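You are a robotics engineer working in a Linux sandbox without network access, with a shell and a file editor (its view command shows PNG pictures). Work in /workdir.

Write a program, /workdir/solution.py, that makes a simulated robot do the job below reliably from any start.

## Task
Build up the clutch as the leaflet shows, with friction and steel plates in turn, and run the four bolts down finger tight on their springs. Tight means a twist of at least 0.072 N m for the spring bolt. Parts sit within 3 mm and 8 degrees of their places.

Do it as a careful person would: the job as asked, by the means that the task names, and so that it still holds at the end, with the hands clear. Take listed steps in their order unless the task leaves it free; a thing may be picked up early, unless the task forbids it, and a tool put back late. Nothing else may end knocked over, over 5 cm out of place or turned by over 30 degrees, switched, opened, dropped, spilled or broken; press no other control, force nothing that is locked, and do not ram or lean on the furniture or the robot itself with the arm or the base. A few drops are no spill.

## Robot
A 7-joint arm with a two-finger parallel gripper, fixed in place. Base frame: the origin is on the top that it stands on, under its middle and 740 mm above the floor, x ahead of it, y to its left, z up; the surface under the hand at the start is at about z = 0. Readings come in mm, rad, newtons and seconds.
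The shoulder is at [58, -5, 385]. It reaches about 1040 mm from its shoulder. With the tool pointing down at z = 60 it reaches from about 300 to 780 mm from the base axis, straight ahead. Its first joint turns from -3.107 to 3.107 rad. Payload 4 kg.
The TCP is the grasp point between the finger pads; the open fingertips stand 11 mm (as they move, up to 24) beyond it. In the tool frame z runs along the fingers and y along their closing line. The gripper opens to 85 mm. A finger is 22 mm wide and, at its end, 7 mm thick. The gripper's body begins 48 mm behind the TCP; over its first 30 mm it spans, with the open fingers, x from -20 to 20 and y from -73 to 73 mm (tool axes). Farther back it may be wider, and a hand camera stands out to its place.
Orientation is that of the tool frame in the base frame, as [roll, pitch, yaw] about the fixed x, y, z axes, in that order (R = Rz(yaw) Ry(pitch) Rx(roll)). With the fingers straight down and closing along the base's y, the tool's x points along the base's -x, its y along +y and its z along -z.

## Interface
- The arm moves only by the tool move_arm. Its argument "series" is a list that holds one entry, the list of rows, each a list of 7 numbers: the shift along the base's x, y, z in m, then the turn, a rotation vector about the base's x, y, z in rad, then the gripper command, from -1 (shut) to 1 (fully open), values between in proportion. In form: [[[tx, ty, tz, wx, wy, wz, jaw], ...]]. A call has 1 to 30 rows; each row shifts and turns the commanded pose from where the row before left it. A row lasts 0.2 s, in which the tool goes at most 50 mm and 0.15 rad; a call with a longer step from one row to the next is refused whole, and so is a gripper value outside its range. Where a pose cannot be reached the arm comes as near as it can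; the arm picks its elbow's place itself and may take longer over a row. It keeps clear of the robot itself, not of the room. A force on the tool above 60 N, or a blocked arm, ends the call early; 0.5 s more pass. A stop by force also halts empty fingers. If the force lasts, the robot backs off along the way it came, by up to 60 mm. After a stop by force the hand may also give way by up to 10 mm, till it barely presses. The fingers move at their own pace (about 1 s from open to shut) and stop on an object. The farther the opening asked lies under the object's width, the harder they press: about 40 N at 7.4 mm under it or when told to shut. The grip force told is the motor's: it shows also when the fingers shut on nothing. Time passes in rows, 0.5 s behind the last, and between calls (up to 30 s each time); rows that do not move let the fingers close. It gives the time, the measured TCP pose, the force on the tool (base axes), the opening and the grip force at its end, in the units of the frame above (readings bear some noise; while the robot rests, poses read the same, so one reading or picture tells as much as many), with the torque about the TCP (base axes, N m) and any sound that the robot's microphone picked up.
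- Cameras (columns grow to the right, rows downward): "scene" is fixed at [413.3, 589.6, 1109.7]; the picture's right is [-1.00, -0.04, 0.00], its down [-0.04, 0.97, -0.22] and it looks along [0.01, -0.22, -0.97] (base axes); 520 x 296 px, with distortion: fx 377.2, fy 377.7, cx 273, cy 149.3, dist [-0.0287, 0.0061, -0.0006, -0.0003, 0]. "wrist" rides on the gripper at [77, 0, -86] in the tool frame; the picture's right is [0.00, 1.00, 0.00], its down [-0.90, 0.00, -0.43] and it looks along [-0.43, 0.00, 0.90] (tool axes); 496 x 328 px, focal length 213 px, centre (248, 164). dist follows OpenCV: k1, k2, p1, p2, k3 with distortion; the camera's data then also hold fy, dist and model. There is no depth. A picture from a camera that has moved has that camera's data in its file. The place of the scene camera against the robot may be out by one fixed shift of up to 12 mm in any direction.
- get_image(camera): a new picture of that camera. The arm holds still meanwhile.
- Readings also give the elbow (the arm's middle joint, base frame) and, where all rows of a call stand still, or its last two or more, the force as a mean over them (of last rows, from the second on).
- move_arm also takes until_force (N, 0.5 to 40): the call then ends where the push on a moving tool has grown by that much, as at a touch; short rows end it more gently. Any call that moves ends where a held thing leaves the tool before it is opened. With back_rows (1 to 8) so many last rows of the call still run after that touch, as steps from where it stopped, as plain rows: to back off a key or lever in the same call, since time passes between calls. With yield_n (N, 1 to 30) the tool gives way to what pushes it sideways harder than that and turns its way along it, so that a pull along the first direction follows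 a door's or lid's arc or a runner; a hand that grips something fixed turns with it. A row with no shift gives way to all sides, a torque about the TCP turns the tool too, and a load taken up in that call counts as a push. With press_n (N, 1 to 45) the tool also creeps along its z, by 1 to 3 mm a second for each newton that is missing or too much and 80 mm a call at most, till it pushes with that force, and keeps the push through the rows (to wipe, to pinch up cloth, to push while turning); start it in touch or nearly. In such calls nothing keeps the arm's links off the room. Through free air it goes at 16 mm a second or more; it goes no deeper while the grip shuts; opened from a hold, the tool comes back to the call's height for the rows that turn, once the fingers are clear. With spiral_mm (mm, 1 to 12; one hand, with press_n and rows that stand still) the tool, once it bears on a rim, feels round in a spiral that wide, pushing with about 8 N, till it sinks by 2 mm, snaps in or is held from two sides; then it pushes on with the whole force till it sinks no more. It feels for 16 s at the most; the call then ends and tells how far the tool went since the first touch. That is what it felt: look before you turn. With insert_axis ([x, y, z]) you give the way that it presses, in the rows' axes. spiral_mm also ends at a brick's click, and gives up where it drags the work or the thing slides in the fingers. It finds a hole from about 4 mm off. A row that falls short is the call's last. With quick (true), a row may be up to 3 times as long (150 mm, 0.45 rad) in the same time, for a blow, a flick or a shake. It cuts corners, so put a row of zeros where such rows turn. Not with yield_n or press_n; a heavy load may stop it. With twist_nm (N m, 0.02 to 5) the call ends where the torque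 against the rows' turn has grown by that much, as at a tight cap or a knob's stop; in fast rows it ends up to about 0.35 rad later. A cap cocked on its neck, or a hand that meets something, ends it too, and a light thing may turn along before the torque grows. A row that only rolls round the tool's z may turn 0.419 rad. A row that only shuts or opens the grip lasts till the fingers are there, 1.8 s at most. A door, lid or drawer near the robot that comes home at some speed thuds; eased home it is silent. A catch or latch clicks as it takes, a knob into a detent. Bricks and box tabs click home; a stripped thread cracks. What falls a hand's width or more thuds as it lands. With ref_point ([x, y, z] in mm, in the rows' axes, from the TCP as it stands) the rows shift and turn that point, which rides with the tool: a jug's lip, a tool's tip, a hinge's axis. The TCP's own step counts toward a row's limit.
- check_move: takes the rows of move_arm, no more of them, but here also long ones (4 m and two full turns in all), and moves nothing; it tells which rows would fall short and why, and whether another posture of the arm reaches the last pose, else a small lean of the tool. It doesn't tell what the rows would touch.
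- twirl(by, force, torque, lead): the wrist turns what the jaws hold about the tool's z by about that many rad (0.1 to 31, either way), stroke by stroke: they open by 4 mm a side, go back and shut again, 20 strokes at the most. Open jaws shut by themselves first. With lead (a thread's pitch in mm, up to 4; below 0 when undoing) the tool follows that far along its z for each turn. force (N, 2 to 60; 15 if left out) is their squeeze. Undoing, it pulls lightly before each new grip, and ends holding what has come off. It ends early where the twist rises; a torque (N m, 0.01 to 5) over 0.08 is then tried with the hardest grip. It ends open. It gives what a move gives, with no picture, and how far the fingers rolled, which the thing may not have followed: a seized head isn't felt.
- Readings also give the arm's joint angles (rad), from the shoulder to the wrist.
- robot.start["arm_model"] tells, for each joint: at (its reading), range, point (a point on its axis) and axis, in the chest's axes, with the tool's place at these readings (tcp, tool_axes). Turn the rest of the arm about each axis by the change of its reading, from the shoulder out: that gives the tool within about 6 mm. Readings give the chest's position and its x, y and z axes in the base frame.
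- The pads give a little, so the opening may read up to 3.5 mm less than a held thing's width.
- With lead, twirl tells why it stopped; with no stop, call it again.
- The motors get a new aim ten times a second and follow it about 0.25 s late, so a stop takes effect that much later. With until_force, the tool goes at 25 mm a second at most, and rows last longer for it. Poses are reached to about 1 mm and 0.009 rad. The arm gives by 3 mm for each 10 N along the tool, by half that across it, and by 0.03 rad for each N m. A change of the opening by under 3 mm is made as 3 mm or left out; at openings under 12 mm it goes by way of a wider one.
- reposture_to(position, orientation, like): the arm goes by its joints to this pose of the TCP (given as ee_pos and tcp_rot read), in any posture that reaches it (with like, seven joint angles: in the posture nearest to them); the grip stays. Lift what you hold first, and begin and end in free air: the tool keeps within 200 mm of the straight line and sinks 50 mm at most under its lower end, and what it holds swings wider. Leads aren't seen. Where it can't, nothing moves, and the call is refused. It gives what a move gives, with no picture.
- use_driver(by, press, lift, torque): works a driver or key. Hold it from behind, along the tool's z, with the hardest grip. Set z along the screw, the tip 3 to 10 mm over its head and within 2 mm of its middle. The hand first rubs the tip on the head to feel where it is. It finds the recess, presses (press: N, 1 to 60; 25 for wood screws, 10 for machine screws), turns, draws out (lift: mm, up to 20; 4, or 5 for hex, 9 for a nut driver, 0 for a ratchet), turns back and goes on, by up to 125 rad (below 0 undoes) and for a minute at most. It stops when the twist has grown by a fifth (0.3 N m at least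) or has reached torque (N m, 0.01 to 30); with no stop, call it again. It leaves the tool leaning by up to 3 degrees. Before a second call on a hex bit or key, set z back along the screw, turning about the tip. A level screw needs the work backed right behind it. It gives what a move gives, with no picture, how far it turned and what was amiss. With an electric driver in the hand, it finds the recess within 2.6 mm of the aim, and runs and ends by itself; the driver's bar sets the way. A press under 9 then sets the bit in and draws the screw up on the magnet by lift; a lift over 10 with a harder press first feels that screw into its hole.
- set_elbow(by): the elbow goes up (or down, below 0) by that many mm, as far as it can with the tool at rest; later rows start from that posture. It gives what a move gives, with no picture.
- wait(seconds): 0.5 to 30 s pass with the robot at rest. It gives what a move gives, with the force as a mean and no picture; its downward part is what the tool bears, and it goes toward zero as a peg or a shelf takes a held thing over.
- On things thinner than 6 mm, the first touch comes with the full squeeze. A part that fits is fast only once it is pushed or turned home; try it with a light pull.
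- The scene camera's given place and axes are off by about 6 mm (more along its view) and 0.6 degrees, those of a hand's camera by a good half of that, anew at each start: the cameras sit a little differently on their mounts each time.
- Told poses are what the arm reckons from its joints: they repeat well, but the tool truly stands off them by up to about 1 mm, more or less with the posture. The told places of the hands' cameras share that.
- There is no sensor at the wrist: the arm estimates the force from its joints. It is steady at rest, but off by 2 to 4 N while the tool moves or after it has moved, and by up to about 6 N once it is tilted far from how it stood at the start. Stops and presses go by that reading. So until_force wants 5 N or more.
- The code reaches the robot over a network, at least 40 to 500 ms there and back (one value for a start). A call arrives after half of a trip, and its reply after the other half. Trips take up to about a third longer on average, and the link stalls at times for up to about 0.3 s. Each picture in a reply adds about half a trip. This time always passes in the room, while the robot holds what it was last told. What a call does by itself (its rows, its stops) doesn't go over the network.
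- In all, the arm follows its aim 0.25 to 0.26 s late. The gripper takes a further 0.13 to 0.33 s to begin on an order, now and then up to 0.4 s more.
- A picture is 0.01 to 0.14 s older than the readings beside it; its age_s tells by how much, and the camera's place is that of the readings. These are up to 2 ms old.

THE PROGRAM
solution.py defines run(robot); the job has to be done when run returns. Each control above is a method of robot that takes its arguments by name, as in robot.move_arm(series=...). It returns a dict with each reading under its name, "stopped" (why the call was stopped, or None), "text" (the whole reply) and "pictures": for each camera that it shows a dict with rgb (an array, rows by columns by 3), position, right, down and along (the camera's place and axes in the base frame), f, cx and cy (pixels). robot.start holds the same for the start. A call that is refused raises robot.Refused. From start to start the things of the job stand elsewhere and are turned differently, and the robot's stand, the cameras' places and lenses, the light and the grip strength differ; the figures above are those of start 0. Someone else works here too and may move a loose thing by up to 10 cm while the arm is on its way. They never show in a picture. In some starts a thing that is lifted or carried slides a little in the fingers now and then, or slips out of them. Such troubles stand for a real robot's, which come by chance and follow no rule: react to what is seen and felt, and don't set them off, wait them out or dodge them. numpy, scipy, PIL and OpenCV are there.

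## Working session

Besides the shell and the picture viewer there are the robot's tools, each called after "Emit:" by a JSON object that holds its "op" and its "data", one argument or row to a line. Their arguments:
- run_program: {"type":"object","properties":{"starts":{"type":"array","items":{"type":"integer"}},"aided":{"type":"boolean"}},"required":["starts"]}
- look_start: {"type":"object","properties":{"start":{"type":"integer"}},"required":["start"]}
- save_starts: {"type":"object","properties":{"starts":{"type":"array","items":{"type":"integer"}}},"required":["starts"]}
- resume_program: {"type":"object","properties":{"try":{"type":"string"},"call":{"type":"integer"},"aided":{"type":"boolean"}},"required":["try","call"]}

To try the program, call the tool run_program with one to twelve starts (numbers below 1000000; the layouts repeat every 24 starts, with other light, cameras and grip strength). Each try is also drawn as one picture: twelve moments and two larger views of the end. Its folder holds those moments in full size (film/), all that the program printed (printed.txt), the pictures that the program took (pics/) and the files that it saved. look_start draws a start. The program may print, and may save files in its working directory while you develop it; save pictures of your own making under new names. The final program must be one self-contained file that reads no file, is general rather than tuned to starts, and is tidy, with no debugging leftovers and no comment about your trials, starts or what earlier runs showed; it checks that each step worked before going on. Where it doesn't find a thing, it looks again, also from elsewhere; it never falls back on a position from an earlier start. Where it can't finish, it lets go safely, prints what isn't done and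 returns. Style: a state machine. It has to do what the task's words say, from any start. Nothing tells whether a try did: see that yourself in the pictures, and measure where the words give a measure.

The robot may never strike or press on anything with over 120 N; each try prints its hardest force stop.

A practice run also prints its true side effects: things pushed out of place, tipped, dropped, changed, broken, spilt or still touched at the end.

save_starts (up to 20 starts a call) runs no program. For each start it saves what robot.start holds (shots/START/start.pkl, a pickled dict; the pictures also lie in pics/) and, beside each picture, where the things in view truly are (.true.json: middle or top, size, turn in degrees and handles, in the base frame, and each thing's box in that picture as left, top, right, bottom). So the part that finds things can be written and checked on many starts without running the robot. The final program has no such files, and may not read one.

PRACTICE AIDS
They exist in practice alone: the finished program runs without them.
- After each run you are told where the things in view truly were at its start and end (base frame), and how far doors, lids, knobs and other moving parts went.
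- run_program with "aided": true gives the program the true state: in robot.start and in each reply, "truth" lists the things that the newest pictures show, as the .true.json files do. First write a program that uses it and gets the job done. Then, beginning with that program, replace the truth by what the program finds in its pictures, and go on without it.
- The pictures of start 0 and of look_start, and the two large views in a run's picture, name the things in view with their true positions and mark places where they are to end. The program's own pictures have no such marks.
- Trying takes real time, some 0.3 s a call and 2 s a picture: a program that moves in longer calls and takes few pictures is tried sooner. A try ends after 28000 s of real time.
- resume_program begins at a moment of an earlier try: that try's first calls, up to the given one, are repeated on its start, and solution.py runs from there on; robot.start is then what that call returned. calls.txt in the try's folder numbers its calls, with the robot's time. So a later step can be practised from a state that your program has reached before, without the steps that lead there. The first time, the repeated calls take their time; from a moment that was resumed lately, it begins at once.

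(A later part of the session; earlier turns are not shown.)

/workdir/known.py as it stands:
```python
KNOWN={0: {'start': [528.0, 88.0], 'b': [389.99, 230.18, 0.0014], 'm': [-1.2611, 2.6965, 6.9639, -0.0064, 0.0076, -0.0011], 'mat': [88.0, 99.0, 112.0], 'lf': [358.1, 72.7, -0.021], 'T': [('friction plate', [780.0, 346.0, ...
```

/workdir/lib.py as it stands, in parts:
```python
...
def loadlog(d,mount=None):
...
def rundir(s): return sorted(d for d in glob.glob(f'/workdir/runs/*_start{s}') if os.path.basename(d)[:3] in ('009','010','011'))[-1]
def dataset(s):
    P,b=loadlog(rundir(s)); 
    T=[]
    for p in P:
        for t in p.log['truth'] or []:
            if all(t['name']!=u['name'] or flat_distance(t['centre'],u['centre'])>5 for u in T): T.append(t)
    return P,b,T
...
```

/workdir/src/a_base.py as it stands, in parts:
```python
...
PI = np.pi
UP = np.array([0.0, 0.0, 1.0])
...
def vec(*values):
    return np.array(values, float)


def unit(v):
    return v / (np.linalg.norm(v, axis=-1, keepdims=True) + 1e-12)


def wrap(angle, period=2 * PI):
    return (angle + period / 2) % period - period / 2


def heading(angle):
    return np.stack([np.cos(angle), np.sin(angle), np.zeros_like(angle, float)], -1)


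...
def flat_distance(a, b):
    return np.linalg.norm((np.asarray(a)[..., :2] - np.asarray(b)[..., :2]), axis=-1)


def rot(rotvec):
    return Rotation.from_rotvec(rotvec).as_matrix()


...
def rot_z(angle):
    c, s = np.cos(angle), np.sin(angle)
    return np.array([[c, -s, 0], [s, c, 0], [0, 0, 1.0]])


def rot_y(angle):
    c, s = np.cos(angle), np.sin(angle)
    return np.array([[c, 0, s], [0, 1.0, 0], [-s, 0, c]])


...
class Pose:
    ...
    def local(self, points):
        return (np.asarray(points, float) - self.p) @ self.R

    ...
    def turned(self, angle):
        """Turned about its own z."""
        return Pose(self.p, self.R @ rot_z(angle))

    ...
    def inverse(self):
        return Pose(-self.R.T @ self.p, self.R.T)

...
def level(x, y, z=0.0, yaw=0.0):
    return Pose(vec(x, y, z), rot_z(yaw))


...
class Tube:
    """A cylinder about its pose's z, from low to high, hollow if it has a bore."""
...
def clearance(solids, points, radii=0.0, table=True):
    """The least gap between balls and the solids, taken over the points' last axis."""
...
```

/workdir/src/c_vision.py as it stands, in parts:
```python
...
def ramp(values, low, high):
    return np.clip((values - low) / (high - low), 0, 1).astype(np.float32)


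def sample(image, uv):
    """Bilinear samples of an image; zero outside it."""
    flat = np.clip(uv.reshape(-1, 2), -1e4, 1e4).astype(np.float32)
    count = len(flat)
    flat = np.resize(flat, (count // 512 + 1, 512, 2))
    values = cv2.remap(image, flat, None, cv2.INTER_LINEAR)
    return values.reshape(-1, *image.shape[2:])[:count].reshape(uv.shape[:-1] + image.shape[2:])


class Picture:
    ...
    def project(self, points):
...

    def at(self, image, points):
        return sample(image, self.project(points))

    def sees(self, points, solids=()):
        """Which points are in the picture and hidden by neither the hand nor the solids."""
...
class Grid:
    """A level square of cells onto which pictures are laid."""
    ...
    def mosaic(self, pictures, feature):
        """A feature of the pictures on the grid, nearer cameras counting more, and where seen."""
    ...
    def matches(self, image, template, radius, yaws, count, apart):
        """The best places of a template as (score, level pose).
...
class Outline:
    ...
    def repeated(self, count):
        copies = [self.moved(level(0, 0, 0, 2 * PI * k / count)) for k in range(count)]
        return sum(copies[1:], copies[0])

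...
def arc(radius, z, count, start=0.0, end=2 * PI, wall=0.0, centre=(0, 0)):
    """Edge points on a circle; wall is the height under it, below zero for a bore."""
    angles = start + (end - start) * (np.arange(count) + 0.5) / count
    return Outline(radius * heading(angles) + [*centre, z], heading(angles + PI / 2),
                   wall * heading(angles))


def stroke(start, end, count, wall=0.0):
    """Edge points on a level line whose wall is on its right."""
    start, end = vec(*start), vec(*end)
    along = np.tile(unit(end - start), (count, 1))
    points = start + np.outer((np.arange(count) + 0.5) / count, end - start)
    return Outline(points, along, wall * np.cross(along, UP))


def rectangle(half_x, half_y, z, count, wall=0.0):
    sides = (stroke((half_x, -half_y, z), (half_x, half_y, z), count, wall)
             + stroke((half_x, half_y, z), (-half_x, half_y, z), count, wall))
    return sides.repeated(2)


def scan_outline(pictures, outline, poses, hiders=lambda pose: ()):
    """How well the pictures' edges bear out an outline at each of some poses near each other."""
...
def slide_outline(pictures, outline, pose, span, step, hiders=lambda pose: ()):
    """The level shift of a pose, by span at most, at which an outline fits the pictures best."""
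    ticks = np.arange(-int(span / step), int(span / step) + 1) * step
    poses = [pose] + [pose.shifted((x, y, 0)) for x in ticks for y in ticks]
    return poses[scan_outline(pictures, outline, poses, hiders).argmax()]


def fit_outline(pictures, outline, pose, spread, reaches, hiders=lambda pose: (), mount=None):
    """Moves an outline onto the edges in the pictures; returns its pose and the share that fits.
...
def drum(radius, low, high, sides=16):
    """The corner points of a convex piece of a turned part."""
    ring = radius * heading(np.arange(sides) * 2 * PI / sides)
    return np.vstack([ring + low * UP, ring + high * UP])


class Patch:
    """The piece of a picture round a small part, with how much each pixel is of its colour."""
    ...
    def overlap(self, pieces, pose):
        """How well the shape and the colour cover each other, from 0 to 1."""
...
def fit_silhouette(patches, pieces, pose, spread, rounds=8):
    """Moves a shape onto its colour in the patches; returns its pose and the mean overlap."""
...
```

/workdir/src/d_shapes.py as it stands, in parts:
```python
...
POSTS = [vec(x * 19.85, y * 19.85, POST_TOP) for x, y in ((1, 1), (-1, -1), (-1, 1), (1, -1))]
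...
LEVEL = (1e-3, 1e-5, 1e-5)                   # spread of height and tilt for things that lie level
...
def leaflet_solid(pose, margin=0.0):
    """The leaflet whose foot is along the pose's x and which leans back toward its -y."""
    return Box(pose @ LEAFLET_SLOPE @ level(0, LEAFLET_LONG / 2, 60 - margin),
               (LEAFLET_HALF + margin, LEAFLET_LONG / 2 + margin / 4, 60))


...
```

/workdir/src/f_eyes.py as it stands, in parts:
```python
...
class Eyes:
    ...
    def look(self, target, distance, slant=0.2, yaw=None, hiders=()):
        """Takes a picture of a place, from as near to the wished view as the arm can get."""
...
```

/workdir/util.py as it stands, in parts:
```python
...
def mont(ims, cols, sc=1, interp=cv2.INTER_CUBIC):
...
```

View /workdir/v/a.png

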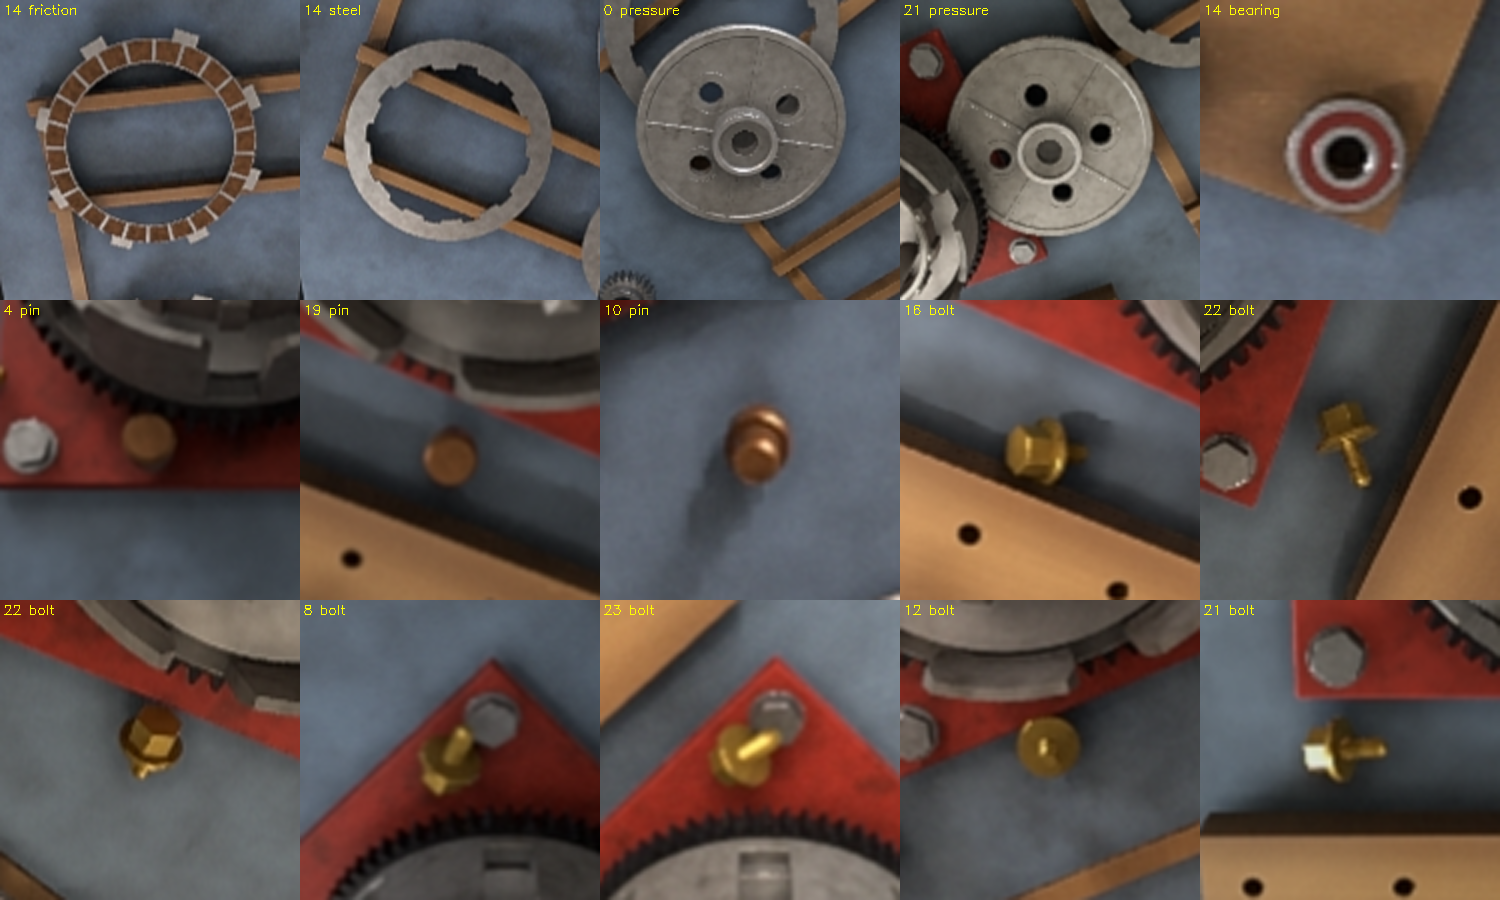

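```bash
cd /workdir
python - <<'E'
from lib import *
names={}
for s in range(24):
    for t in dataset(s)[2]: names.setdefault(t['name'],[]).append(s)
print({k:len(v) for k,v in names.items()})
P,b,T=dataset(14); print(T[0])
for s in (0,1,4,11,14,19):
    P,b,T=dataset(s); t=[t for t in T if 'pin' in t['name']][0]; c=vec(*t['centre'])+[0,0,10]
    for p in P:
        if p.sees(c[None],[Tube(b,62,0,70)])[0] and p.log['tag']!='cal':
            pts=c+np.array([[x,y,0] for x in (-3,0,3) for y in (-3,0,3)]); print(s,int(np.linalg.norm(p.camera.p-c)),[round(float(p.at(f,pts).mean()),2) for f in (p.red,p.yellow,p.bright)],end='; ')
    print()
E
```

```text
{'friction plate': 96, 'steel plate': 72, 'clutch pressure plate': 24, 'release bearing': 24, 'lifter pin': 24, 'clutch spring': 96, 'spring bolt': 77, 'spring block': 11, 'clutch leaflet': 8, 'friction plate rest': 8, 'steel plate rest': 11, 'mainshaft': 8, 'kick pinion': 7, 'countershaft': 6, 'medium mainshaft gear': 6, 'shift fork': 6, 'shaft block': 3, 'small mainshaft gear': 5, 'gearbox leaflet': 1, 'largest countershaft gear': 1, 'small countershaft gear': 1, 'large countershaft gear': 1, 'large mainshaft gear': 1, 'shift drum': 2, 'label feeder': 3, 'address label': 3}
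{'name': 'friction plate', 'centre': [202.0, 226.0, 14.0], 'size': [124.0, 124.0, 3.0], 'yaw': -39.0, 'tilt': 0, 'foot_top_z': [12.0, 15.0]}
0 447 [0.29, 0.23, -0.09]; 0 367 [0.24, 0.22, -0.33]; 0 404 [0.21, 0.17, -0.13]; 0 606 [0.16, 0.11, -0.11]; 0 648 [0.28, 0.21, -0.2]; 0 178 [0.26, 0.26, -0.29]; 0 247 [0.3, 0.29, -0.28]; 
1 444 [0.48, 0.4, -0.42]; 1 459 [0.5, 0.47, -0.3]; 1 613 [0.44, 0.38, -0.42]; 1 541 [0.5, 0.53, -0.41]; 1 184 [0.54, 0.63, -0.41]; 1 228 [0.55, 0.65, -0.37]; 
4 420 [0.49, 0.49, -0.66]; 4 424 [0.58, 0.67, -0.8]; 4 214 [0.57, 0.71, -0.82]; 4 182 [0.53, 0.61, -0.45]; 
11 547 [0.43, 0.35, -0.14]; 11 414 [0.48, 0.48, -0.3]; 11 381 [0.46, 0.44, -0.23]; 11 441 [0.49, 0.49, -0.13]; 11 178 [0.53, 0.62, -0.45]; 11 183 [0.52, 0.6, -0.3]; 
14 459 [0.47, 0.49, -0.03]; 14 529 [0.47, 0.47, -0.22]; 14 420 [0.5, 0.52, -0.35]; 14 363 [0.51, 0.54, -0.27]; 14 424 [0.5, 0.51, 0.01]; 14 225 [0.51, 0.55, 0.02]; 14 196 [0.53, 0.62, -0.37]; 14 183 [0.53, 0.61, -0.35]; 14 177 [0.55, 0.63, -0.54]; 14 184 [0.51, 0.55, -0.0]; 14 263 [0.43, 0.42, 0.29]; 14 332 [0.41, 0.36, 0.16]; 
19 421 [0.49, 0.5, -0.28]; 19 469 [0.59, 0.61, -0.47]; 19 485 [0.59, 0.58, -0.34]; 19 447 [0.53, 0.57, -0.34]; 19 272 [0.54, 0.64, -0.43]; 19 181 [0.53, 0.61, -0.39]; 19 340 [0.42, 0.4, 0.23]; 
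```

```bash
cd /workdir && cat >> lib.py <<'E'
exec(open('/workdir/known.py').read())
def dataset(s):
    k=KNOWN[s]; m=Pose(vec(*k['m'][:3]),rot(k['m'][3:])); P,_=loadlog(rundir(s),m); b=level(*k['b'][:2],0,k['b'][2])
    T=[]
    for p in P:
        for t in p.log['truth'] or []:
            if all(t['name']!=u['name'] or flat_distance(t['centre'],u['centre'])>5 for u in T): T.append(t)
    return P,b,T
def leaf(s): k=KNOWN[s]; return level(*k['lf'][:2],2,k['lf'][2])
E
python - <<'E'
from lib import *
for s in (14,0,19):
  P,b,T=dataset(s)
  for t in T:
    if t['name'] in ('spring block','friction plate rest','steel plate rest','clutch pressure plate','lifter pin','spring bolt','clutch spring','release bearing','steel plate') : print(s,{k:v for k,v in t.items()},b.local(t['centre']).round()) if s==14 or 'rest' in t['name'] or 'block' in t['name'] else 0
ims=[]
for s in (1,14,11,4):
    P,b,T=dataset(s); S=[p for p in P if p.log['tag'] in('top','cal','survey')]
    g=Grid(b((0,80,0)),560,2.6,12)
    rgb=np.dstack([g.mosaic(S,lambda p:p.rgb[...,c].copy())[0] for c in (2,1,0)]).astype(np.uint8)
    grey=g.mosaic(S,lambda p:ramp(p.warm,.12,.24)*ramp(p.warm,.62,.48))[0]
    wood=g.mosaic(S,lambda p:ramp(p.warm,.5,.7)*ramp(p.red,.8,.65))[0]
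    blue=g.mosaic(S,lambda p:ramp(p.warm,-.15,-.4))[0]
    ims+=[rgb,(np.dstack([blue,grey,wood])*255).astype(np.uint8)]
cv2.imwrite('v/a.png',mont(ims,4))
E
```

```text
14 {'name': 'steel plate', 'centre': [640.0, -281.0, 13.0], 'size': [111.0, 111.0, 2.0], 'yaw': -35.0, 'tilt': 0, 'foot_top_z': [12.0, 14.0]} [-241.  117.   13.]
14 {'name': 'steel plate', 'centre': [742.0, -388.0, 13.0], 'size': [111.0, 111.0, 2.0], 'yaw': -13.0, 'tilt': 0, 'foot_top_z': [12.0, 14.0]} [-389.  121.   13.]
14 {'name': 'steel plate', 'centre': [753.0, -173.0, 13.0], 'size': [111.0, 111.0, 2.0], 'yaw': 9.0, 'tilt': 0, 'foot_top_z': [12.0, 14.0]} [-245.  -40.   13.]
14 {'name': 'clutch pressure plate', 'centre': [782.0, -276.0, 19.0], 'size': [110.0, 110.0, 18.0], 'yaw': -45.0, 'tilt': 10, 'foot_top_z': [-1.0, 39.0]} [-338.   13.   19.]
14 {'name': 'release bearing', 'centre': [507.0, -215.0, 24.0], 'size': [26.0, 26.0, 8.0], 'yaw': -43.0, 'tilt': 0, 'foot_top_z': [20.0, 28.0]} [-100.  163.   24.]
14 {'name': 'lifter pin', 'centre': [342.0, -142.0, 12.0], 'size': [15.0, 15.0, 23.0], 'yaw': 95.0, 'tilt': 0, 'foot_top_z': [0.0, 23.0]} [ 69. 228.  12.]
14 {'name': 'clutch spring', 'centre': [373.0, -89.0, 34.0], 'size': [17.0, 17.0, 27.0], 'yaw': -43.0, 'tilt': 0, 'foot_top_z': [20.0, 47.0]} [ 84. 168.  34.]
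14 {'name': 'clutch spring', 'centre': [406.0, -121.0, 34.0], 'size': [17.0, 17.0, 27.0], 'yaw': -43.0, 'tilt': 0, 'foot_top_z': [20.0, 47.0]} [ 38. 168.  34.]
14 {'name': 'clutch spring', 'centre': [440.0, -152.0, 34.0], 'size': [17.0, 17.0, 27.0], 'yaw': -43.0, 'tilt': 0, 'foot_top_z': [20.0, 47.0]} [ -8. 166.  34.]
14 {'name': 'clutch spring', 'centre': [473.0, -184.0, 34.0], 'size': [17.0, 17.0, 27.0], 'yaw': -43.0, 'tilt': 0, 'foot_top_z': [20.0, 47.0]} [-54. 165.  34.]
14 {'name': 'spring bolt', 'centre': [286.0, -181.0, 10.0], 'size': [19.0, 19.0, 23.0], 'yaw': 41.0, 'tilt': 107, 'foot_top_z': [-2.0, 23.0]} [ 81. 295.  10.]
14 {'name': 'spring bolt', 'centre': [322.0, -107.0, 10.0], 'size': [19.0, 19.0, 23.0], 'yaw': -66.0, 'tilt': 112, 'foot_top_z': [-6.0, 26.0]} [107. 217.  10.]
14 {'name': 'spring bolt', 'centre': [604.0, -148.0, 10.0], 'size': [19.0, 19.0, 23.0], 'yaw': 16.0, 'tilt': 107, 'foot_top_z': [-2.0, 23.0]} [-122.   47.   10.]
14 {'name': 'spring bolt', 'centre': [387.0, -181.0, 10.0], 'size': [19.0, 19.0, 23.0], 'yaw': -89.0, 'tilt': 107, 'foot_top_z': [-2.0, 23.0]} [  9. 224.  10.]
14 {'name': 'spring block', 'centre': [455.0, -136.0, 14.0], 'size': [216.0, 80.0, 27.0], 'yaw': -43.0, 'tilt': 0, 'foot_top_z': [0.0, 27.0]} [ -8. 144.  14.]
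14 {'name': 'steel plate rest', 'centre': [747.0, -280.0, 6.0], 'size': [270.0, 220.0, 12.0], 'yaw': -46.0, 'tilt': 0, 'foot_top_z': [0.0, 12.0]} [-316.   41.    6.]
14 {'name': 'friction plate rest', 'centre': [308.0, 194.0, 6.0], 'size': [280.0, 220.0, 12.0], 'yaw': -62.0, 'tilt': 0, 'foot_top_z': [0.0, 12.0]} [329.  13.   6.]
19 {'name': 'spring block', 'centre': [467.0, 155.0, 14.0], 'size': [216.0, 80.0, 27.0], 'yaw': -135.0, 'tilt': 0, 'foot_top_z': [0.0, 27.0]} [ -0. 150.  14.]
19 {'name': 'steel plate rest', 'centre': [329.0, -95.0, 6.0], 'size': [270.0, 220.0, 12.0], 'yaw': -135.0, 'tilt': 0, 'foot_top_z': [0.0, 12.0]} [-275.   69.    6.]
```

View /workdir/v/a.png

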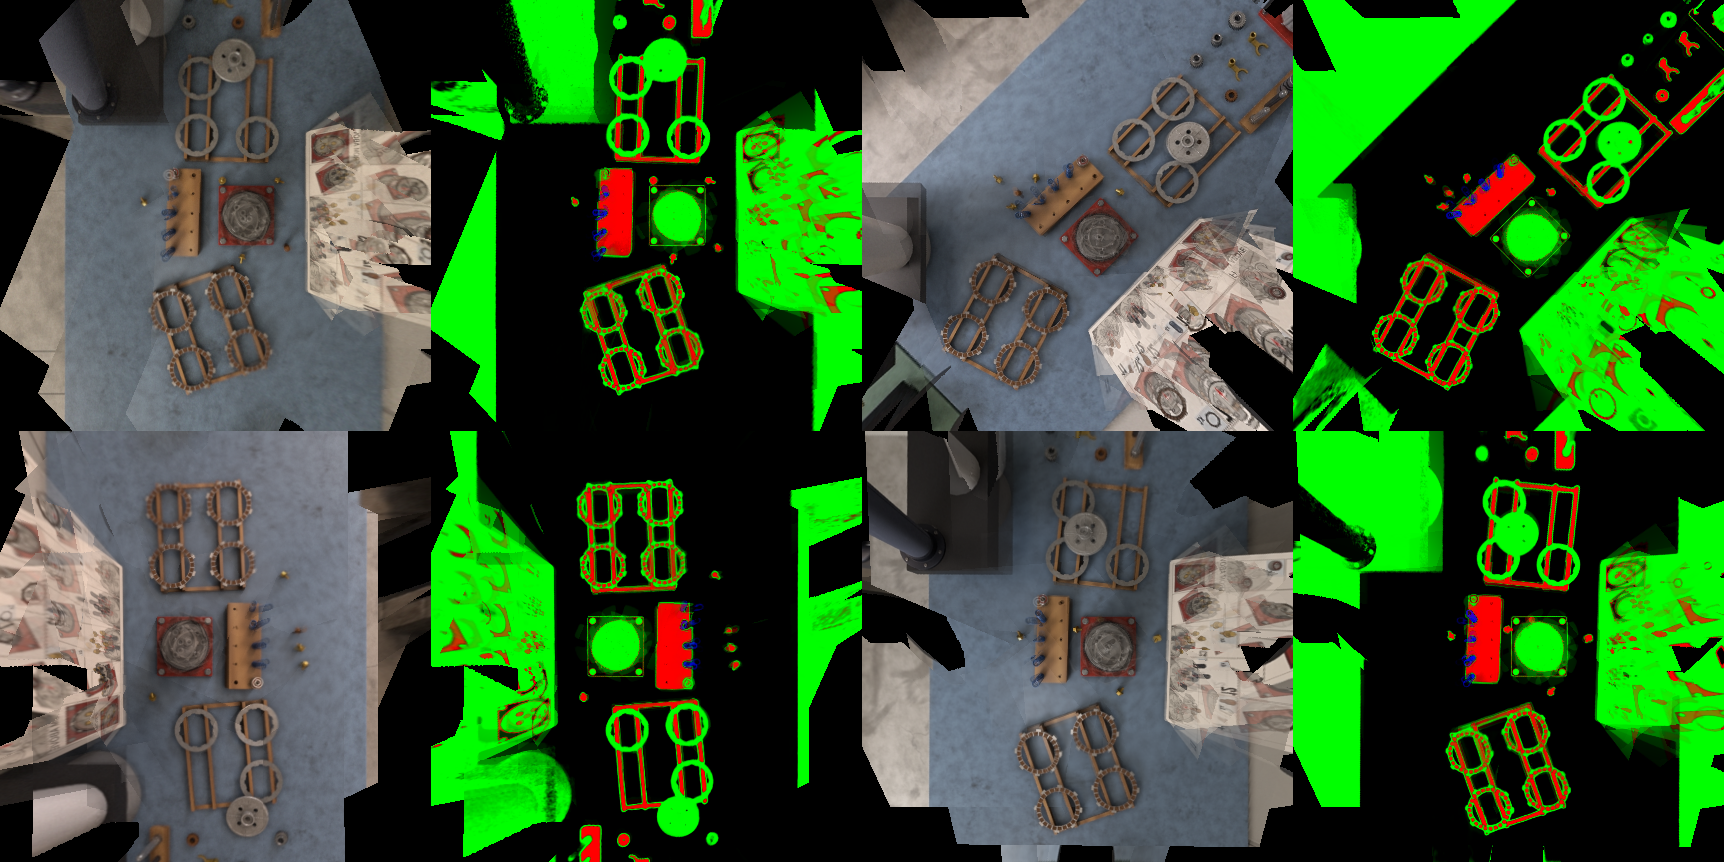

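```bash
cd /workdir && cat > src/e_parts.py <<'E'
# ---------------------------------------------------------------------------------------------
# The loose parts: their shapes and colours, and how they are found in pictures
# ---------------------------------------------------------------------------------------------

def greyish(picture):
    return ramp(picture.warm, 0.12, 0.24) * ramp(picture.warm, 0.62, 0.48)


def brownish(picture):
    return ramp(picture.warm, 0.4, 0.6) * ramp(picture.red, 0.85, 0.7)


def bluish(picture):
    return ramp(picture.warm, -0.1, -0.32)


def brassy(picture):
    share = np.maximum(ramp(picture.yellow - 1.3 * picture.red, 0.06, 0.26),
                       ramp(picture.yellow, 0.6, 0.75) * ramp(picture.red, 0.5, 0.42))
    share *= ramp(picture.yellow, 0.15, 0.35)
    shine = ramp(picture.bright, 0.5, 0.8) * ramp(picture.yellow, 0.2, 0.3)
    return np.maximum(share, shine * (cv2.dilate(share, np.ones((3, 3))) > 0.5))


def coppery(picture):
    return (ramp(picture.yellow - 0.2 * picture.red, 0.14, 0.34) * ramp(picture.red, 0.2, 0.42)
            * ramp(picture.yellow - 1.3 * picture.red, 0.25, 0.1))


def grey_or_red(picture):
    return np.maximum(greyish(picture), ramp(picture.red - picture.yellow, 0.03, 0.12))


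def off_mat(picture):
    return np.maximum(ramp(np.abs(picture.warm), 0.12, 0.26), ramp(picture.red, 0.1, 0.2))


@dataclass(eq=False)
class Kind:
    """A kind of part. All are turned about their own z; drums are (radius, low, high[, bore])."""
    name: str
    count: int
    drums: list
    colour: callable
    rests: tuple = (0,)                      # the tilts, in degrees, at which it lies still
    circles: Outline = None                  # edges that are the same at any turn about z
    marks: Outline = None                    # edges that show the turn
    repeats: int = 1                         # how often they repeat round z

    @property
    def radius(self):
        return max(part[0] for part in self.drums)

    @property
    def middle(self):
        return UP * (self.drums[0][1] + self.drums[-1][2]) / 2

    @property
    def outline(self):
        return self.circles if self.marks is None else self.circles + self.marks

    def pieces(self, sunk=False):
        """Convex pieces for its silhouette; the foot of a part sunk in a hole is left out."""
        return [drum(*part[:3]) for part in self.drums[sunk and len(self.drums) > 1:]]

    def points(self):
        return np.vstack(self.pieces())

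    def solids(self, pose):
        return [Tube(pose, *part) for part in self.drums]


def tab(inner, outer, half, z, wall):
    return (stroke((inner, -half, z), (outer, -half, z), 2) + stroke((outer, half, z), (inner, half, z), 2)
            + stroke((outer, -half, z), (outer, half, z), 4, wall))


FRICTION = Kind("friction plate", 4, [(55.8, 0, 3, 45), (61.7, 0, 3, 55)], brownish,
                circles=arc(45, 3, 64, wall=-3), repeats=8,
                marks=(tab(56.5, 61.7, 6, 3, 3) + arc(55.8, 3, 6, 0.14, PI / 4 - 0.14, 3)).repeated(8))
STEEL = Kind("steel plate", 3, [(55.5, 0, 2, 42)], greyish,
             circles=arc(55.5, 2, 72, wall=2), repeats=12,
             marks=(arc(44.6, 2, 3, -0.09, 0.09, -2) + arc(42, 2, 3, 0.15, PI / 6 - 0.15, -2)
                    + stroke((42.4, 5, 2), (43.8, 5, 2), 1)
                    + stroke((42.4, -5, 2), (43.8, -5, 2), 1)).repeated(12))
PRESSURE = Kind("pressure plate", 1, [(55, 0, 6.3), (16.6, 6.3, 18.3)], greyish,
                circles=arc(55, 6.3, 72, wall=6.3) + arc(16.6, 18.3, 24) + arc(13.3, 18.3, 24),
                marks=arc(6.1, 5.5, 16, centre=POSTS[0][:2]).repeated(4), repeats=4)
BEARING = Kind("release bearing", 1, [(13, 0, 8)], grey_or_red,
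               circles=arc(13, 8, 32, wall=8) + arc(10.64, 8, 32) + arc(7.23, 8, 24) + arc(4.9, 8, 16))
PIN = Kind("lifter pin", 1, [(4.5, 0, 13), (7.5, 13, 23)], coppery, rests=(0, 77, 90, 180))
SPRING = Kind("spring", 4, [(8.5, 0, 27)], bluish, rests=(0, 90))
BOLT = Kind("bolt", 4, [(2.8, -14, 0), (9.5, 0, 1.3), (6.6, 1.3, 9)], brassy, rests=(0, 61, 110, 180))
PLATES = (FRICTION, STEEL, PRESSURE)
KINDS = PLATES + (BEARING, SPRING, BOLT, PIN)


@dataclass(eq=False)
class Part:
    kind: Kind
    pose: Pose
    measured: bool = False                   # False while only its middle is roughly known

    @property
    def middle(self):
        return self.pose(self.kind.middle)

    def solids(self):
        if self.measured or self.kind in PLATES:
            return self.kind.solids(self.pose)
        return [Tube(Pose(self.middle), 13, -13, 13)]


def spot_plates(kind, pictures, centre, half):
    """Scores and middles of what looks like plates of a kind."""
    def template(x, y):
        r = np.hypot(x, y)
        if kind is PRESSURE:
            return [(r < 52, 1.0), ((r > 60) & (r < 72), -1.0)]
        return [((r > 46) & (r < 54), 1.0), ((r > 25) & (r < 39), -0.7), ((r > 62) & (r < 72), -0.5)]

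    found = []
    for height in (3, 14):
        grid = Grid(centre, half, 2.5, height + kind.middle[2])
        found += grid.matches(grid.mosaic(pictures, kind.colour)[0], template, 75, [0], 8, 30)
    return [(score, pose.p) for score, pose in found]


def spot_small(kind, pictures, hiders, heights):
    """Scores and middles of lone patches of a kind's colour that the pictures agree on."""
    shares = [cv2.GaussianBlur(kind.colour(picture) * picture.free, (0, 0), 1.0) for picture in pictures]
    circle = heading(np.arange(12) * PI / 6)[:, :2]

    def scores(picture, share, places):
        size = picture.focal[0] * (kind.radius + 1) / np.maximum(picture.camera.local(places)[:, 2], 50)
        inner, outer = (sample(share, picture.project(places)[:, None] + k * size[:, None, None] * circle)
                        for k in (0.5, 2.1))
        return inner.mean(1) - 0.5 * (outer.mean(1) + outer.max(1))

    places = []
    for picture, share in zip(pictures, shares):
        rays = picture.rays(np.argwhere(share > 0.3)[:, ::-1])
        rays = rays[rays[:, 2] < -0.35]
        on_table = picture.camera.p + rays * ((15 - picture.camera.p[2]) / rays[:, 2:])
        score = scores(picture, share, on_table)
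        for k in strongest(score, on_table, 20, 30, least=0.12):
            places += [picture.camera.p + rays[k] * (z - picture.camera.p[2]) / rays[k, 2] for z in heights]
    if not places:
        return []
    places, total, weight = np.array(places), 0.0, 0.15
    for picture, share in zip(pictures, shares):
        trust = picture.sees(places, hiders) * np.minimum(
            1, (350 / np.linalg.norm(places - picture.camera.p, axis=1)) ** 3)
        total, weight = total + trust * scores(picture, share, places), weight + trust
    return list(zip(total / weight - 0.001 * places[:, 2], places))


def strongest(scores, places, apart, count, least):
    """The indices of the best scores whose places lie apart."""
    scores, found = np.array(scores, float), []
    while len(found) < count and len(scores) and scores.max() > least:
        found.append(int(scores.argmax()))
        scores[flat_distance(places, places[found[-1]]) < apart] = -9
    return found


def fit_edges(kind, pictures, middle, hiders):
    """The pose of a flat part near a place and the share of its edges that fit."""
    fits = []
    for rise in (0, -6, 6):
        pose = Pose(middle - kind.middle + rise * UP)
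        pose = slide_outline(pictures, kind.circles, pose, 9, 1.5, lambda _: hiders)
        spread = (6, 6, 6, 0.12, 0.12, 1e-5)
        pose, share = fit_outline(pictures, kind.circles, pose, spread, (7, 5, 4, 3, 2), lambda _: hiders)
        fits.append(fit_turn(kind, pictures, pose, hiders))
    return max(fits, key=lambda fit: fit[1])


def fit_turn(kind, pictures, pose, hiders):
    def hide(at):
        return hiders + ([Tube(at, 16, 7, 17)] if kind is PRESSURE else [])

    if kind.marks is not None:
        poses = [pose.turned(turn) for turn in np.arange(0, 2 * PI / kind.repeats, 0.015)]
        pose = poses[scan_outline(pictures, kind.marks, poses, lambda _: hiders).argmax()]
    spread = (4, 4, 4, 0.08, 0.08, 1e-5 if kind.marks is None else 0.05)
    return fit_outline(pictures, kind.outline, pose, spread, (3, 2, 1.5, 1.5), hide)


def fit_small(kind, pictures, middle, hiders):
    """The pose of a small part near a place and how well its silhouette fits."""
    patches = [Patch(picture, middle, 19, kind.colour, hiders) for picture in pictures]
    fits = []
    for tilt in np.radians(kind.rests):
        lying = 0.1 < tilt < 3
        sunk = kind is BOLT and tilt == 0
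        pieces, centre = kind.pieces(sunk), 3 * UP if sunk else kind.middle * (kind is not BOLT)
        turns = [rot_z(yaw) @ rot_y(tilt) for yaw in np.arange(0, 2 * PI if lying else 0.1, PI / 9)]
        poses = sorted((Pose(middle - R @ centre, R) for R in turns),
                       key=lambda pose: -sum(patch.overlap(pieces, pose) for patch in patches))
        for pose in poses[:1] + [p for p in poses if p.axis @ poses[0].axis < 0.4][:1]:
            spread = (6, 6, 6, 0.02, 0.02, 0.6 if lying else 0)
            fits.append(fit_silhouette(patches, pieces, pose, spread))
    return max(fits, key=lambda fit: fit[1])


def fit_part(kind, pictures, middle, hiders):
    return (fit_small if kind.circles is None else fit_edges)(kind, pictures, middle, hiders)


E
python - <<'E'
import re
f='/workdir/src/c_vision.py'; s=open(f).read()
s=s.replace('''    def at(self, image, points):''','''    def rays(self, uv):
        """The directions in which pixels of an undistorted picture look."""
        xy = (uv - self.centre) / self.focal
        return unit(np.concatenate([xy, np.ones_like(xy[..., :1])], -1)) @ self.camera.R.T

    def at(self, image, points):''')
s=s.replace('''    flat = np.resize(flat, (count // 512 + 1, 512, 2))
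''','''    flat = np.vstack([flat, np.zeros((512 - count % 512, 2), np.float32)]).reshape(-1, 512, 2)
''')
open(f,'w').write(s)
f='/workdir/src/d_shapes.py'; s=open(f).read()
s=s.rstrip()+'''


BLOCK_HALF, BLOCK_TOP = (108.0, 40.0), 20.0
WIDE_HOLE = vec(92, 23, BLOCK_TOP)
BLOCK_HOLES = sum((arc(3.5, BLOCK_TOP, 10, centre=(x, 23)) for x in (-92, -46, 0, 46)),
                  arc(5, BLOCK_TOP, 14, centre=WIDE_HOLE[:2]))
BLOCK_OUTLINE = rectangle(*BLOCK_HALF, BLOCK_TOP, 20) + BLOCK_HOLES


def locate_block(pictures, near, half, hiders):
    """The pose of the wooden block that holds the springs, or None."""
    def template(x, y):
        beyond = np.maximum(np.abs(x) - BLOCK_HALF[0], np.abs(y) - BLOCK_HALF[1])
        return [(beyond < 0, 1.0), ((beyond > 4) & (beyond < 20), -1.0)]

    grid = Grid(near, half, 3.0, BLOCK_TOP)
    wood, _ = grid.mosaic(pictures, brownish)
    score, rough = grid.matches(wood, template, 145, np.radians(np.arange(0, 180, 3)), 1, 1)[0]
    fits = []
    for pose in (level(*rough.p[:2], 0, rough.yaw + turn) for turn in (0, PI)):
        pose = slide_outline(pictures, BLOCK_OUTLINE, pose, 8, 2, lambda _: hiders)
        fits.append(fit_outline(pictures, BLOCK_OUTLINE, pose, (6, 6, *LEVEL, 0.06), (4, 3, 2, 1.5),
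                                lambda _: hiders))
    pose, share = max(fits, key=lambda fit: scan_outline(pictures, BLOCK_HOLES, [fit[0]])[0])
    return pose if score > 0.4 and share > 0.4 else None


'''
open(f,'w').write(s)
E
cat > t10.py <<'E'
from lib import *
import sys
NAME={'friction plate':FRICTION,'steel plate':STEEL,'clutch pressure plate':PRESSURE,'release bearing':BEARING,'lifter pin':PIN,'clutch spring':SPRING,'spring bolt':BOLT}
for s in map(int,sys.argv[1:]):
    P,b,T=dataset(s); S=[p for p in P if p.log['tag'] in('top','cal','survey')]
    hid=[leaflet_solid(leaf(s)),Tube(b,62,0,67),Tube(b,33,0,86)]
    t0=time.time(); blk=locate_block(S,b.p,450,hid); tb=[t for t in T if t['name']=='spring block']
    print(s,'block',blk and ((b.inverse@blk).p[:2].round(1),round(np.degrees(wrap(blk.yaw-b.yaw-PI)),1)),tb and (blk.p[:2]-tb[0]['centre'][:2]).round(1),round(time.time()-t0,1))
    for name,kind in NAME.items():
        t0=time.time()
        f=spot_plates(kind,S,b.p,620) if kind in PLATES else spot_small(kind,S,hid,(4,10,18,24,33))
        f=[x for x in f if clearance(hid,x[1][None],table=False)>0]
        sc=[x[0] for x in f]; pl=np.array([x[1] for x in f]); tt=[t['centre'] for t in T if t['name']==name]
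        out=''
        for k in strongest(sc,pl,40 if kind in PLATES else 17,kind.count+2,.05):
            d=min(flat_distance(pl[k],c) for c in tt); out+=' %.2f%s'%(sc[k],'/%d'%d if d<12 else str(b.local(pl[k]).round().astype(int).tolist()).replace(' ',''))
        print('   ',kind.name[:8],out,' t',round(time.time()-t0,1))
E
python t10.py 0 1 4 19
```

```text
0 block (array([ -4.7, 153. ]), np.float64(4.7)) [] 1.0
    friction  0.57/0 0.53/0 0.52/0 0.47/1 0.36[-195,118,16] 0.32[398,37,4]  t 1.7
    steel pl  0.89/2 0.86/1 0.45/1 0.36[352,-445,15] 0.27[282,-525,4]  t 1.1
    pressure  0.84/0 0.62[422,-388,23] 0.61[-585,-52,12]  t 1.2
    release   0.64/2 0.63[86,185,24] 0.59[-52,172,24]  t 2.2
    lifter p  0.86/0 0.42[-167,9,10] 0.41[-414,99,4]  t 0.7
    spring  0.76/1 0.74/2 0.66/1 0.61/1 0.14[4,206,10] 0.12[-57,194,10]  t 0.1
    bolt  0.75[-46,-92,4] 0.73[32,-88,4] 0.73/5 0.62/5 0.12[603,82,10] 0.12[177,269,33]  t 0.2
1 block (array([ -7.3, 159.6]), np.float64(1.4)) [] 0.9
    friction  0.50/1 0.48/1 0.43/1 0.39/1 0.35[-197,50,4] 0.34[383,64,4]  t 1.1
    steel pl  0.89/1 0.88/1 0.75/2 0.30[393,147,15] 0.30[559,-329,4]  t 1.3
    pressure  0.82/0 0.58[-134,-575,23] 0.51[456,492,12]  t 1.3
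    release   0.75[-493,150,33] 0.67/0 0.61[-631,147,33]  t 1.8
    lifter p  0.80/0 0.52[-504,22,4] 0.52[-143,-51,10]  t 0.7
    spring  0.87/0 0.65/1 0.62/4 0.57/2 0.08[-8,221,4]  t 0.0
    bolt  0.88/1 0.69/4 0.59/2 0.59/5 0.46[-569,77,4] 0.44[-542,74,33]  t 0.1
4 block (array([-18.1, 143.2]), np.float64(1.5)) [] 0.7
    friction  0.52/1 0.47/2 0.46/2 0.45/1 0.40[-367,14,16] 0.36[-212,31,4]  t 0.9
    steel pl  0.89/2 0.69/2 0.65/2 0.28[416,126,15] 0.27[281,181,4]  t 0.9
    pressure  0.78/4 0.69[580,-70,23] 0.63[581,180,23]  t 1.0
    release   0.70[-507,150,4] 0.68/3 0.59[-487,154,24]  t 2.1
    lifter p  0.83/1 0.58[-506,21,4] 0.50[-155,-69,4]  t 0.5
    spring  0.78/0 0.67/1 0.66/1 0.51/1 0.16[-62,204,4] 0.07[-82,171,4]  t 0.1
    bolt  0.86/3 0.86[-44,86,4] 0.75/8 0.57[-26,229,4] 0.30[-537,81,18] 0.30[-564,64,4]  t 0.1
19 block (array([  0.1, 150.1]), np.float64(0.1)) [0.2 0.7] 0.8
    friction  0.51/0 0.50/1 0.48/0 0.42/1 0.39[-356,68,4] 0.38[387,-7,4]  t 1.0
    steel pl  0.89/2 0.86/2 0.29[231,95,15] 0.26[385,72,15] 0.25[364,-80,15]  t 1.0
    pressure  0.70/5 0.51[-190,622,23] 0.51[-132,-587,23]  t 1.0
    release   0.72[-499,145,10] 0.67/1 0.66[-558,146,33]  t 1.7
    lifter p  0.76/0 0.58[-490,19,18] 0.54[-142,-31,10]  t 0.8
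    spring  0.77/2 0.69/1 0.65/3 0.55/3 0.10[-42,214,4] 0.08[115,208,4]  t 0.1
    bolt  0.81/6 0.76/2 0.63/3 0.60[-567,78,4] 0.58/3 0.51[-654,87,4]  t 0.2
```

```bash
cd /workdir && python - <<'E'
f='/workdir/src/e_parts.py'; s=open(f).read()
s=s.replace('''def grey_or_red(picture):
    return np.maximum(greyish(picture), ramp(picture.red - picture.yellow, 0.03, 0.12))
''','''def reddish(picture):
    return ramp(picture.red - picture.yellow, 0.02, 0.16)
''').replace('grey_or_red','reddish').replace("for k in (0.5, 2.1))","for k in (0.55, 2.1))")
open(f,'w').write(s)
E
cat > t10.py <<'E'
from lib import *
import sys
NAME={'friction plate':FRICTION,'steel plate':STEEL,'clutch pressure plate':PRESSURE,'release bearing':BEARING}
for s in map(int,sys.argv[1:]):
    P,b,T=dataset(s); S=[p for p in P if p.log['tag'] in('top','cal','survey')]
    hid=[leaflet_solid(leaf(s)),Tube(b,62,0,67),Tube(b,33,0,86)]
    out=f'{s}'
    for name,kind in NAME.items():
        t0=time.time()
        f=spot_plates(kind,S,b.p,620) if kind in PLATES else spot_small(kind,S,hid,(4,10,18,24,33))
        f=[x for x in f if clearance(hid,x[1][None],table=False)>0]
        sc=[x[0] for x in f]; pl=np.array([x[1] for x in f]); tt=[t['centre'] for t in T if t['name']==name]
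        out+=' | '+kind.name[:2]
        for k in strongest(sc,pl,40 if kind in PLATES else 17,kind.count+1,.15):
            Q=sorted([p for p in S if p.sees(pl[k],hid)],key=lambda p:np.linalg.norm(p.camera.p-pl[k]))[:3]
            if not Q: continue
            pose,sh=fit_part(kind,Q,pl[k],hid)
            d=min(np.linalg.norm(pose(kind.middle)-c) for c in tt); out+=' %.2f,%.2f%s'%(sc[k],sh,'/%d'%d if d<12 else 'X')
    print(out)
E
(python t10.py 0 1 2 3 4 5 6 7 8 9 10 11 > /tmp/a.txt & python t10.py 12 13 14 15 16 17 18 19 20 21 22 23 > /tmp/b.txt; wait; cat /tmp/a.txt /tmp/b.txt)
```

```text
0 | fr 0.57,0.86/1 0.53,0.90/0 0.52,0.80/0 0.47,0.76/0 0.36,0.25X | st 0.89,0.97/0 0.86,0.89/0 0.45,0.70/0 | pr 0.84,0.90/1 0.62,0.14X | re 0.63,0.41X 0.63,0.42X
1 | fr 0.50,0.75/1 0.48,0.84/1 0.43,0.82/0 0.39,0.79/1 0.35,0.29X | st 0.89,0.95/0 0.88,0.89/0 0.75,0.82/0 0.30,0.62X | pr 0.82,0.72/0 0.58,0.34X | re 0.60,0.40X 0.58,0.36X
2 | fr 0.54,0.81/1 0.49,0.77/1 0.49,0.75/1 0.45,0.74/1 0.43,0.36X | st 0.89,0.81/1 0.85,0.96/1 0.85,0.87/1 0.26,0.61X | pr 0.82,0.72/1 0.60,0.27X | re 0.54,0.43X 0.52,0.39X
3 | fr 0.52,0.71/2 0.50,0.70/1 0.46,0.69/1 0.43,0.51/1 0.38,0.31X | st 0.85,0.82/1 0.79,0.77/1 0.48,0.61/2 0.27,0.52X | pr 0.77,0.69/2 0.50,0.24X | re 0.51,0.65/1 0.49,0.45X
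4 | fr 0.52,0.73/1 0.47,0.62/0 0.46,0.71/1 0.45,0.79/1 0.40,0.33X | st 0.89,0.95/1 0.69,0.71/1 0.65,0.70/0 0.28,0.54X | pr 0.78,0.77/1 0.69,0.18X | re 0.56,0.44X 0.55,0.37X
5 | fr 0.50,0.79/1 0.48,0.81/0 0.47,0.82/0 0.40,0.73/1 0.38,0.38X | st 0.88,0.91/0 0.84,0.92/0 0.81,0.83/0 0.28,0.29X | pr 0.85,0.72/1 0.62,0.23X | re 0.54,0.43X 0.53,0.45X
6 | fr 0.52,0.78/2 0.49,0.74/2 0.47,0.62/0 0.43,0.72/4 0.39,0.30X | st 0.89,0.78/1 0.87,0.90/2 0.85,0.91/2 0.26,0.41X | pr 0.93,0.68/2 0.61,0.40X | re 0.51,0.47X 0.46,0.41X
7 | fr 0.58,0.94/1 0.55,0.75/1 0.50,0.64/0 0.48,0.66/0 0.37,0.33X | st 0.84,0.65/3 0.67,0.64/2 0.67,0.76/1 | pr 0.79,0.81/1 0.60,0.30X | re 0.52,0.69/1 0.51,0.46X
8 | fr 0.52,0.89/1 0.47,0.77/1 0.46,0.76/0 0.43,0.81/0 0.35,0.26X | st 0.88,0.94/1 0.86,0.90/1 0.33,0.59X 0.30,0.63X | pr 0.77,0.62/2 0.71,0.54X | re 0.61,0.35X 0.57,0.38X
9 | fr 0.54,0.85/1 0.54,0.81/0 0.53,0.78/0 0.51,0.74/1 0.38,0.29X | st 0.90,0.93/0 0.79,0.90/1 0.42,0.60/2 | pr 0.78,0.49X 0.73,0.93/0 | re 0.57,0.78/0 0.52,0.44X
10 | fr 0.51,0.75/1 0.49,0.80/1 0.47,0.79/1 0.46,0.73/1 0.38,0.29X | st 0.90,0.95/1 0.89,0.84/1 0.33,0.66/1 0.26,0.61X | pr 0.78,0.73/1 0.58,0.13X | re 0.53,0.61/3 0.51,0.36X
11 | fr 0.47,0.82/0 0.43,0.73/0 0.42,0.78/0 0.35,0.30X 0.35,0.77/1 | st 0.87,0.95/0 0.86,0.98/1 0.76,0.88/0 0.34,0.50X | pr 0.88,0.72/0 0.56,0.20X | re 0.65,0.40X 0.64,0.42X
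12 | fr 0.51,0.90/1 0.49,0.86/1 0.46,0.83/0 0.45,0.70/1 0.40,0.33X | st 0.91,0.82/0 0.89,0.85/0 0.83,0.91/1 0.29,0.40X | pr 0.94,0.73/1 0.69,0.37X | re 0.55,0.42X 0.52,0.47X
13 | fr 0.55,0.76/1 0.53,0.78/1 0.51,0.76/1 0.47,0.69/1 0.39,0.36X | st 0.89,0.83/0 0.87,0.96/0 0.39,0.50/2 0.26,0.58X | pr 0.84,0.84/1 0.59,0.44X | re 0.57,0.44X 0.56,0.51X
14 | fr 0.52,0.68/0 0.50,0.93/2 0.50,0.74/1 0.49,0.77/1 0.34,0.33X | st 0.88,0.83/1 0.83,0.86/0 0.81,0.81/1 | pr 0.81,0.75/1 0.74,0.52X | re 0.53,0.42X 0.52,0.58/1
15 | fr 0.54,0.85/2 0.53,0.80/0 0.51,0.80/1 0.45,0.75/0 0.42,0.40X | st 0.89,0.88/0 0.82,0.78/1 0.75,0.82/0 0.26,0.60X | pr 0.74,0.75/0 0.58,0.15X | re 0.53,0.42X 0.50,0.40X
16 | fr 0.51,0.84/1 0.50,0.87/0 0.47,0.79/1 0.42,0.84/0 0.37,0.35X | st 0.90,0.92/1 0.84,0.92/1 0.81,0.93/0 0.30,0.61X | pr 0.95,0.76/0 0.55,0.23X | re 0.55,0.45X 0.51,0.43X
17 | fr 0.56,0.81/0 0.55,0.79/0 0.50,0.78/0 0.46,0.69/1 0.34,0.30X | st 0.89,0.78/1 0.84,0.73/0 0.46,0.60/1 0.27,0.56X | pr 0.85,0.79/3 0.60,0.23X | re 0.51,0.39X 0.50,0.46X
18 | fr 0.51,0.84/0 0.48,0.78/0 0.45,0.75/0 0.44,0.85/0 0.40,0.32X | st 0.89,0.86/1 0.88,0.99/1 0.84,0.94/0 | pr 0.95,0.75/2 0.61,0.40X | re 0.58,0.42X 0.56,0.43X
19 | fr 0.51,0.78/0 0.50,0.73/0 0.48,0.78/1 0.42,0.73/0 0.39,0.32X | st 0.89,0.86/1 0.86,0.92/0 0.29,0.57X 0.26,0.61X | pr 0.70,0.63/0 0.51,0.37X | re 0.56,0.39X 0.54,0.38X
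20 | fr 0.54,0.78/0 0.53,0.81/0 0.50,0.80/0 0.49,0.69/0 0.39,0.28X | st 0.90,0.83/0 0.89,0.86/0 0.84,0.87/0 0.25,0.63X | pr 0.85,0.77/1 0.57,0.41X | re 0.62,0.55/1 0.60,0.44X
21 | fr 0.55,0.74/1 0.54,0.74/0 0.53,0.75/1 0.51,0.74/1 0.41,0.32X | st 0.89,0.80/0 0.87,0.88/0 0.85,0.91/1 0.32,0.23X | pr 0.64,0.91/0 0.54,0.22X | re 0.53,0.44X 0.52,0.39X
22 | fr 0.53,0.77/0 0.51,0.86/2 0.50,0.74/1 0.50,0.81/0 0.37,0.33X | st 0.90,0.94/1 0.86,0.79/0 0.85,0.54/4 | pr 0.96,0.84/0 0.73,0.57X | re 0.57,0.65/1 0.53,0.34X
23 | fr 0.50,0.82/1 0.47,0.77/0 0.42,0.78/1 0.39,0.66/1 0.39,0.34X | st 0.90,0.74/1 0.86,0.91/1 0.43,0.56/0 0.33,0.58X | pr 0.87,0.83/1 0.63,0.19X | re 0.57,0.44X 0.57,0.39X
```

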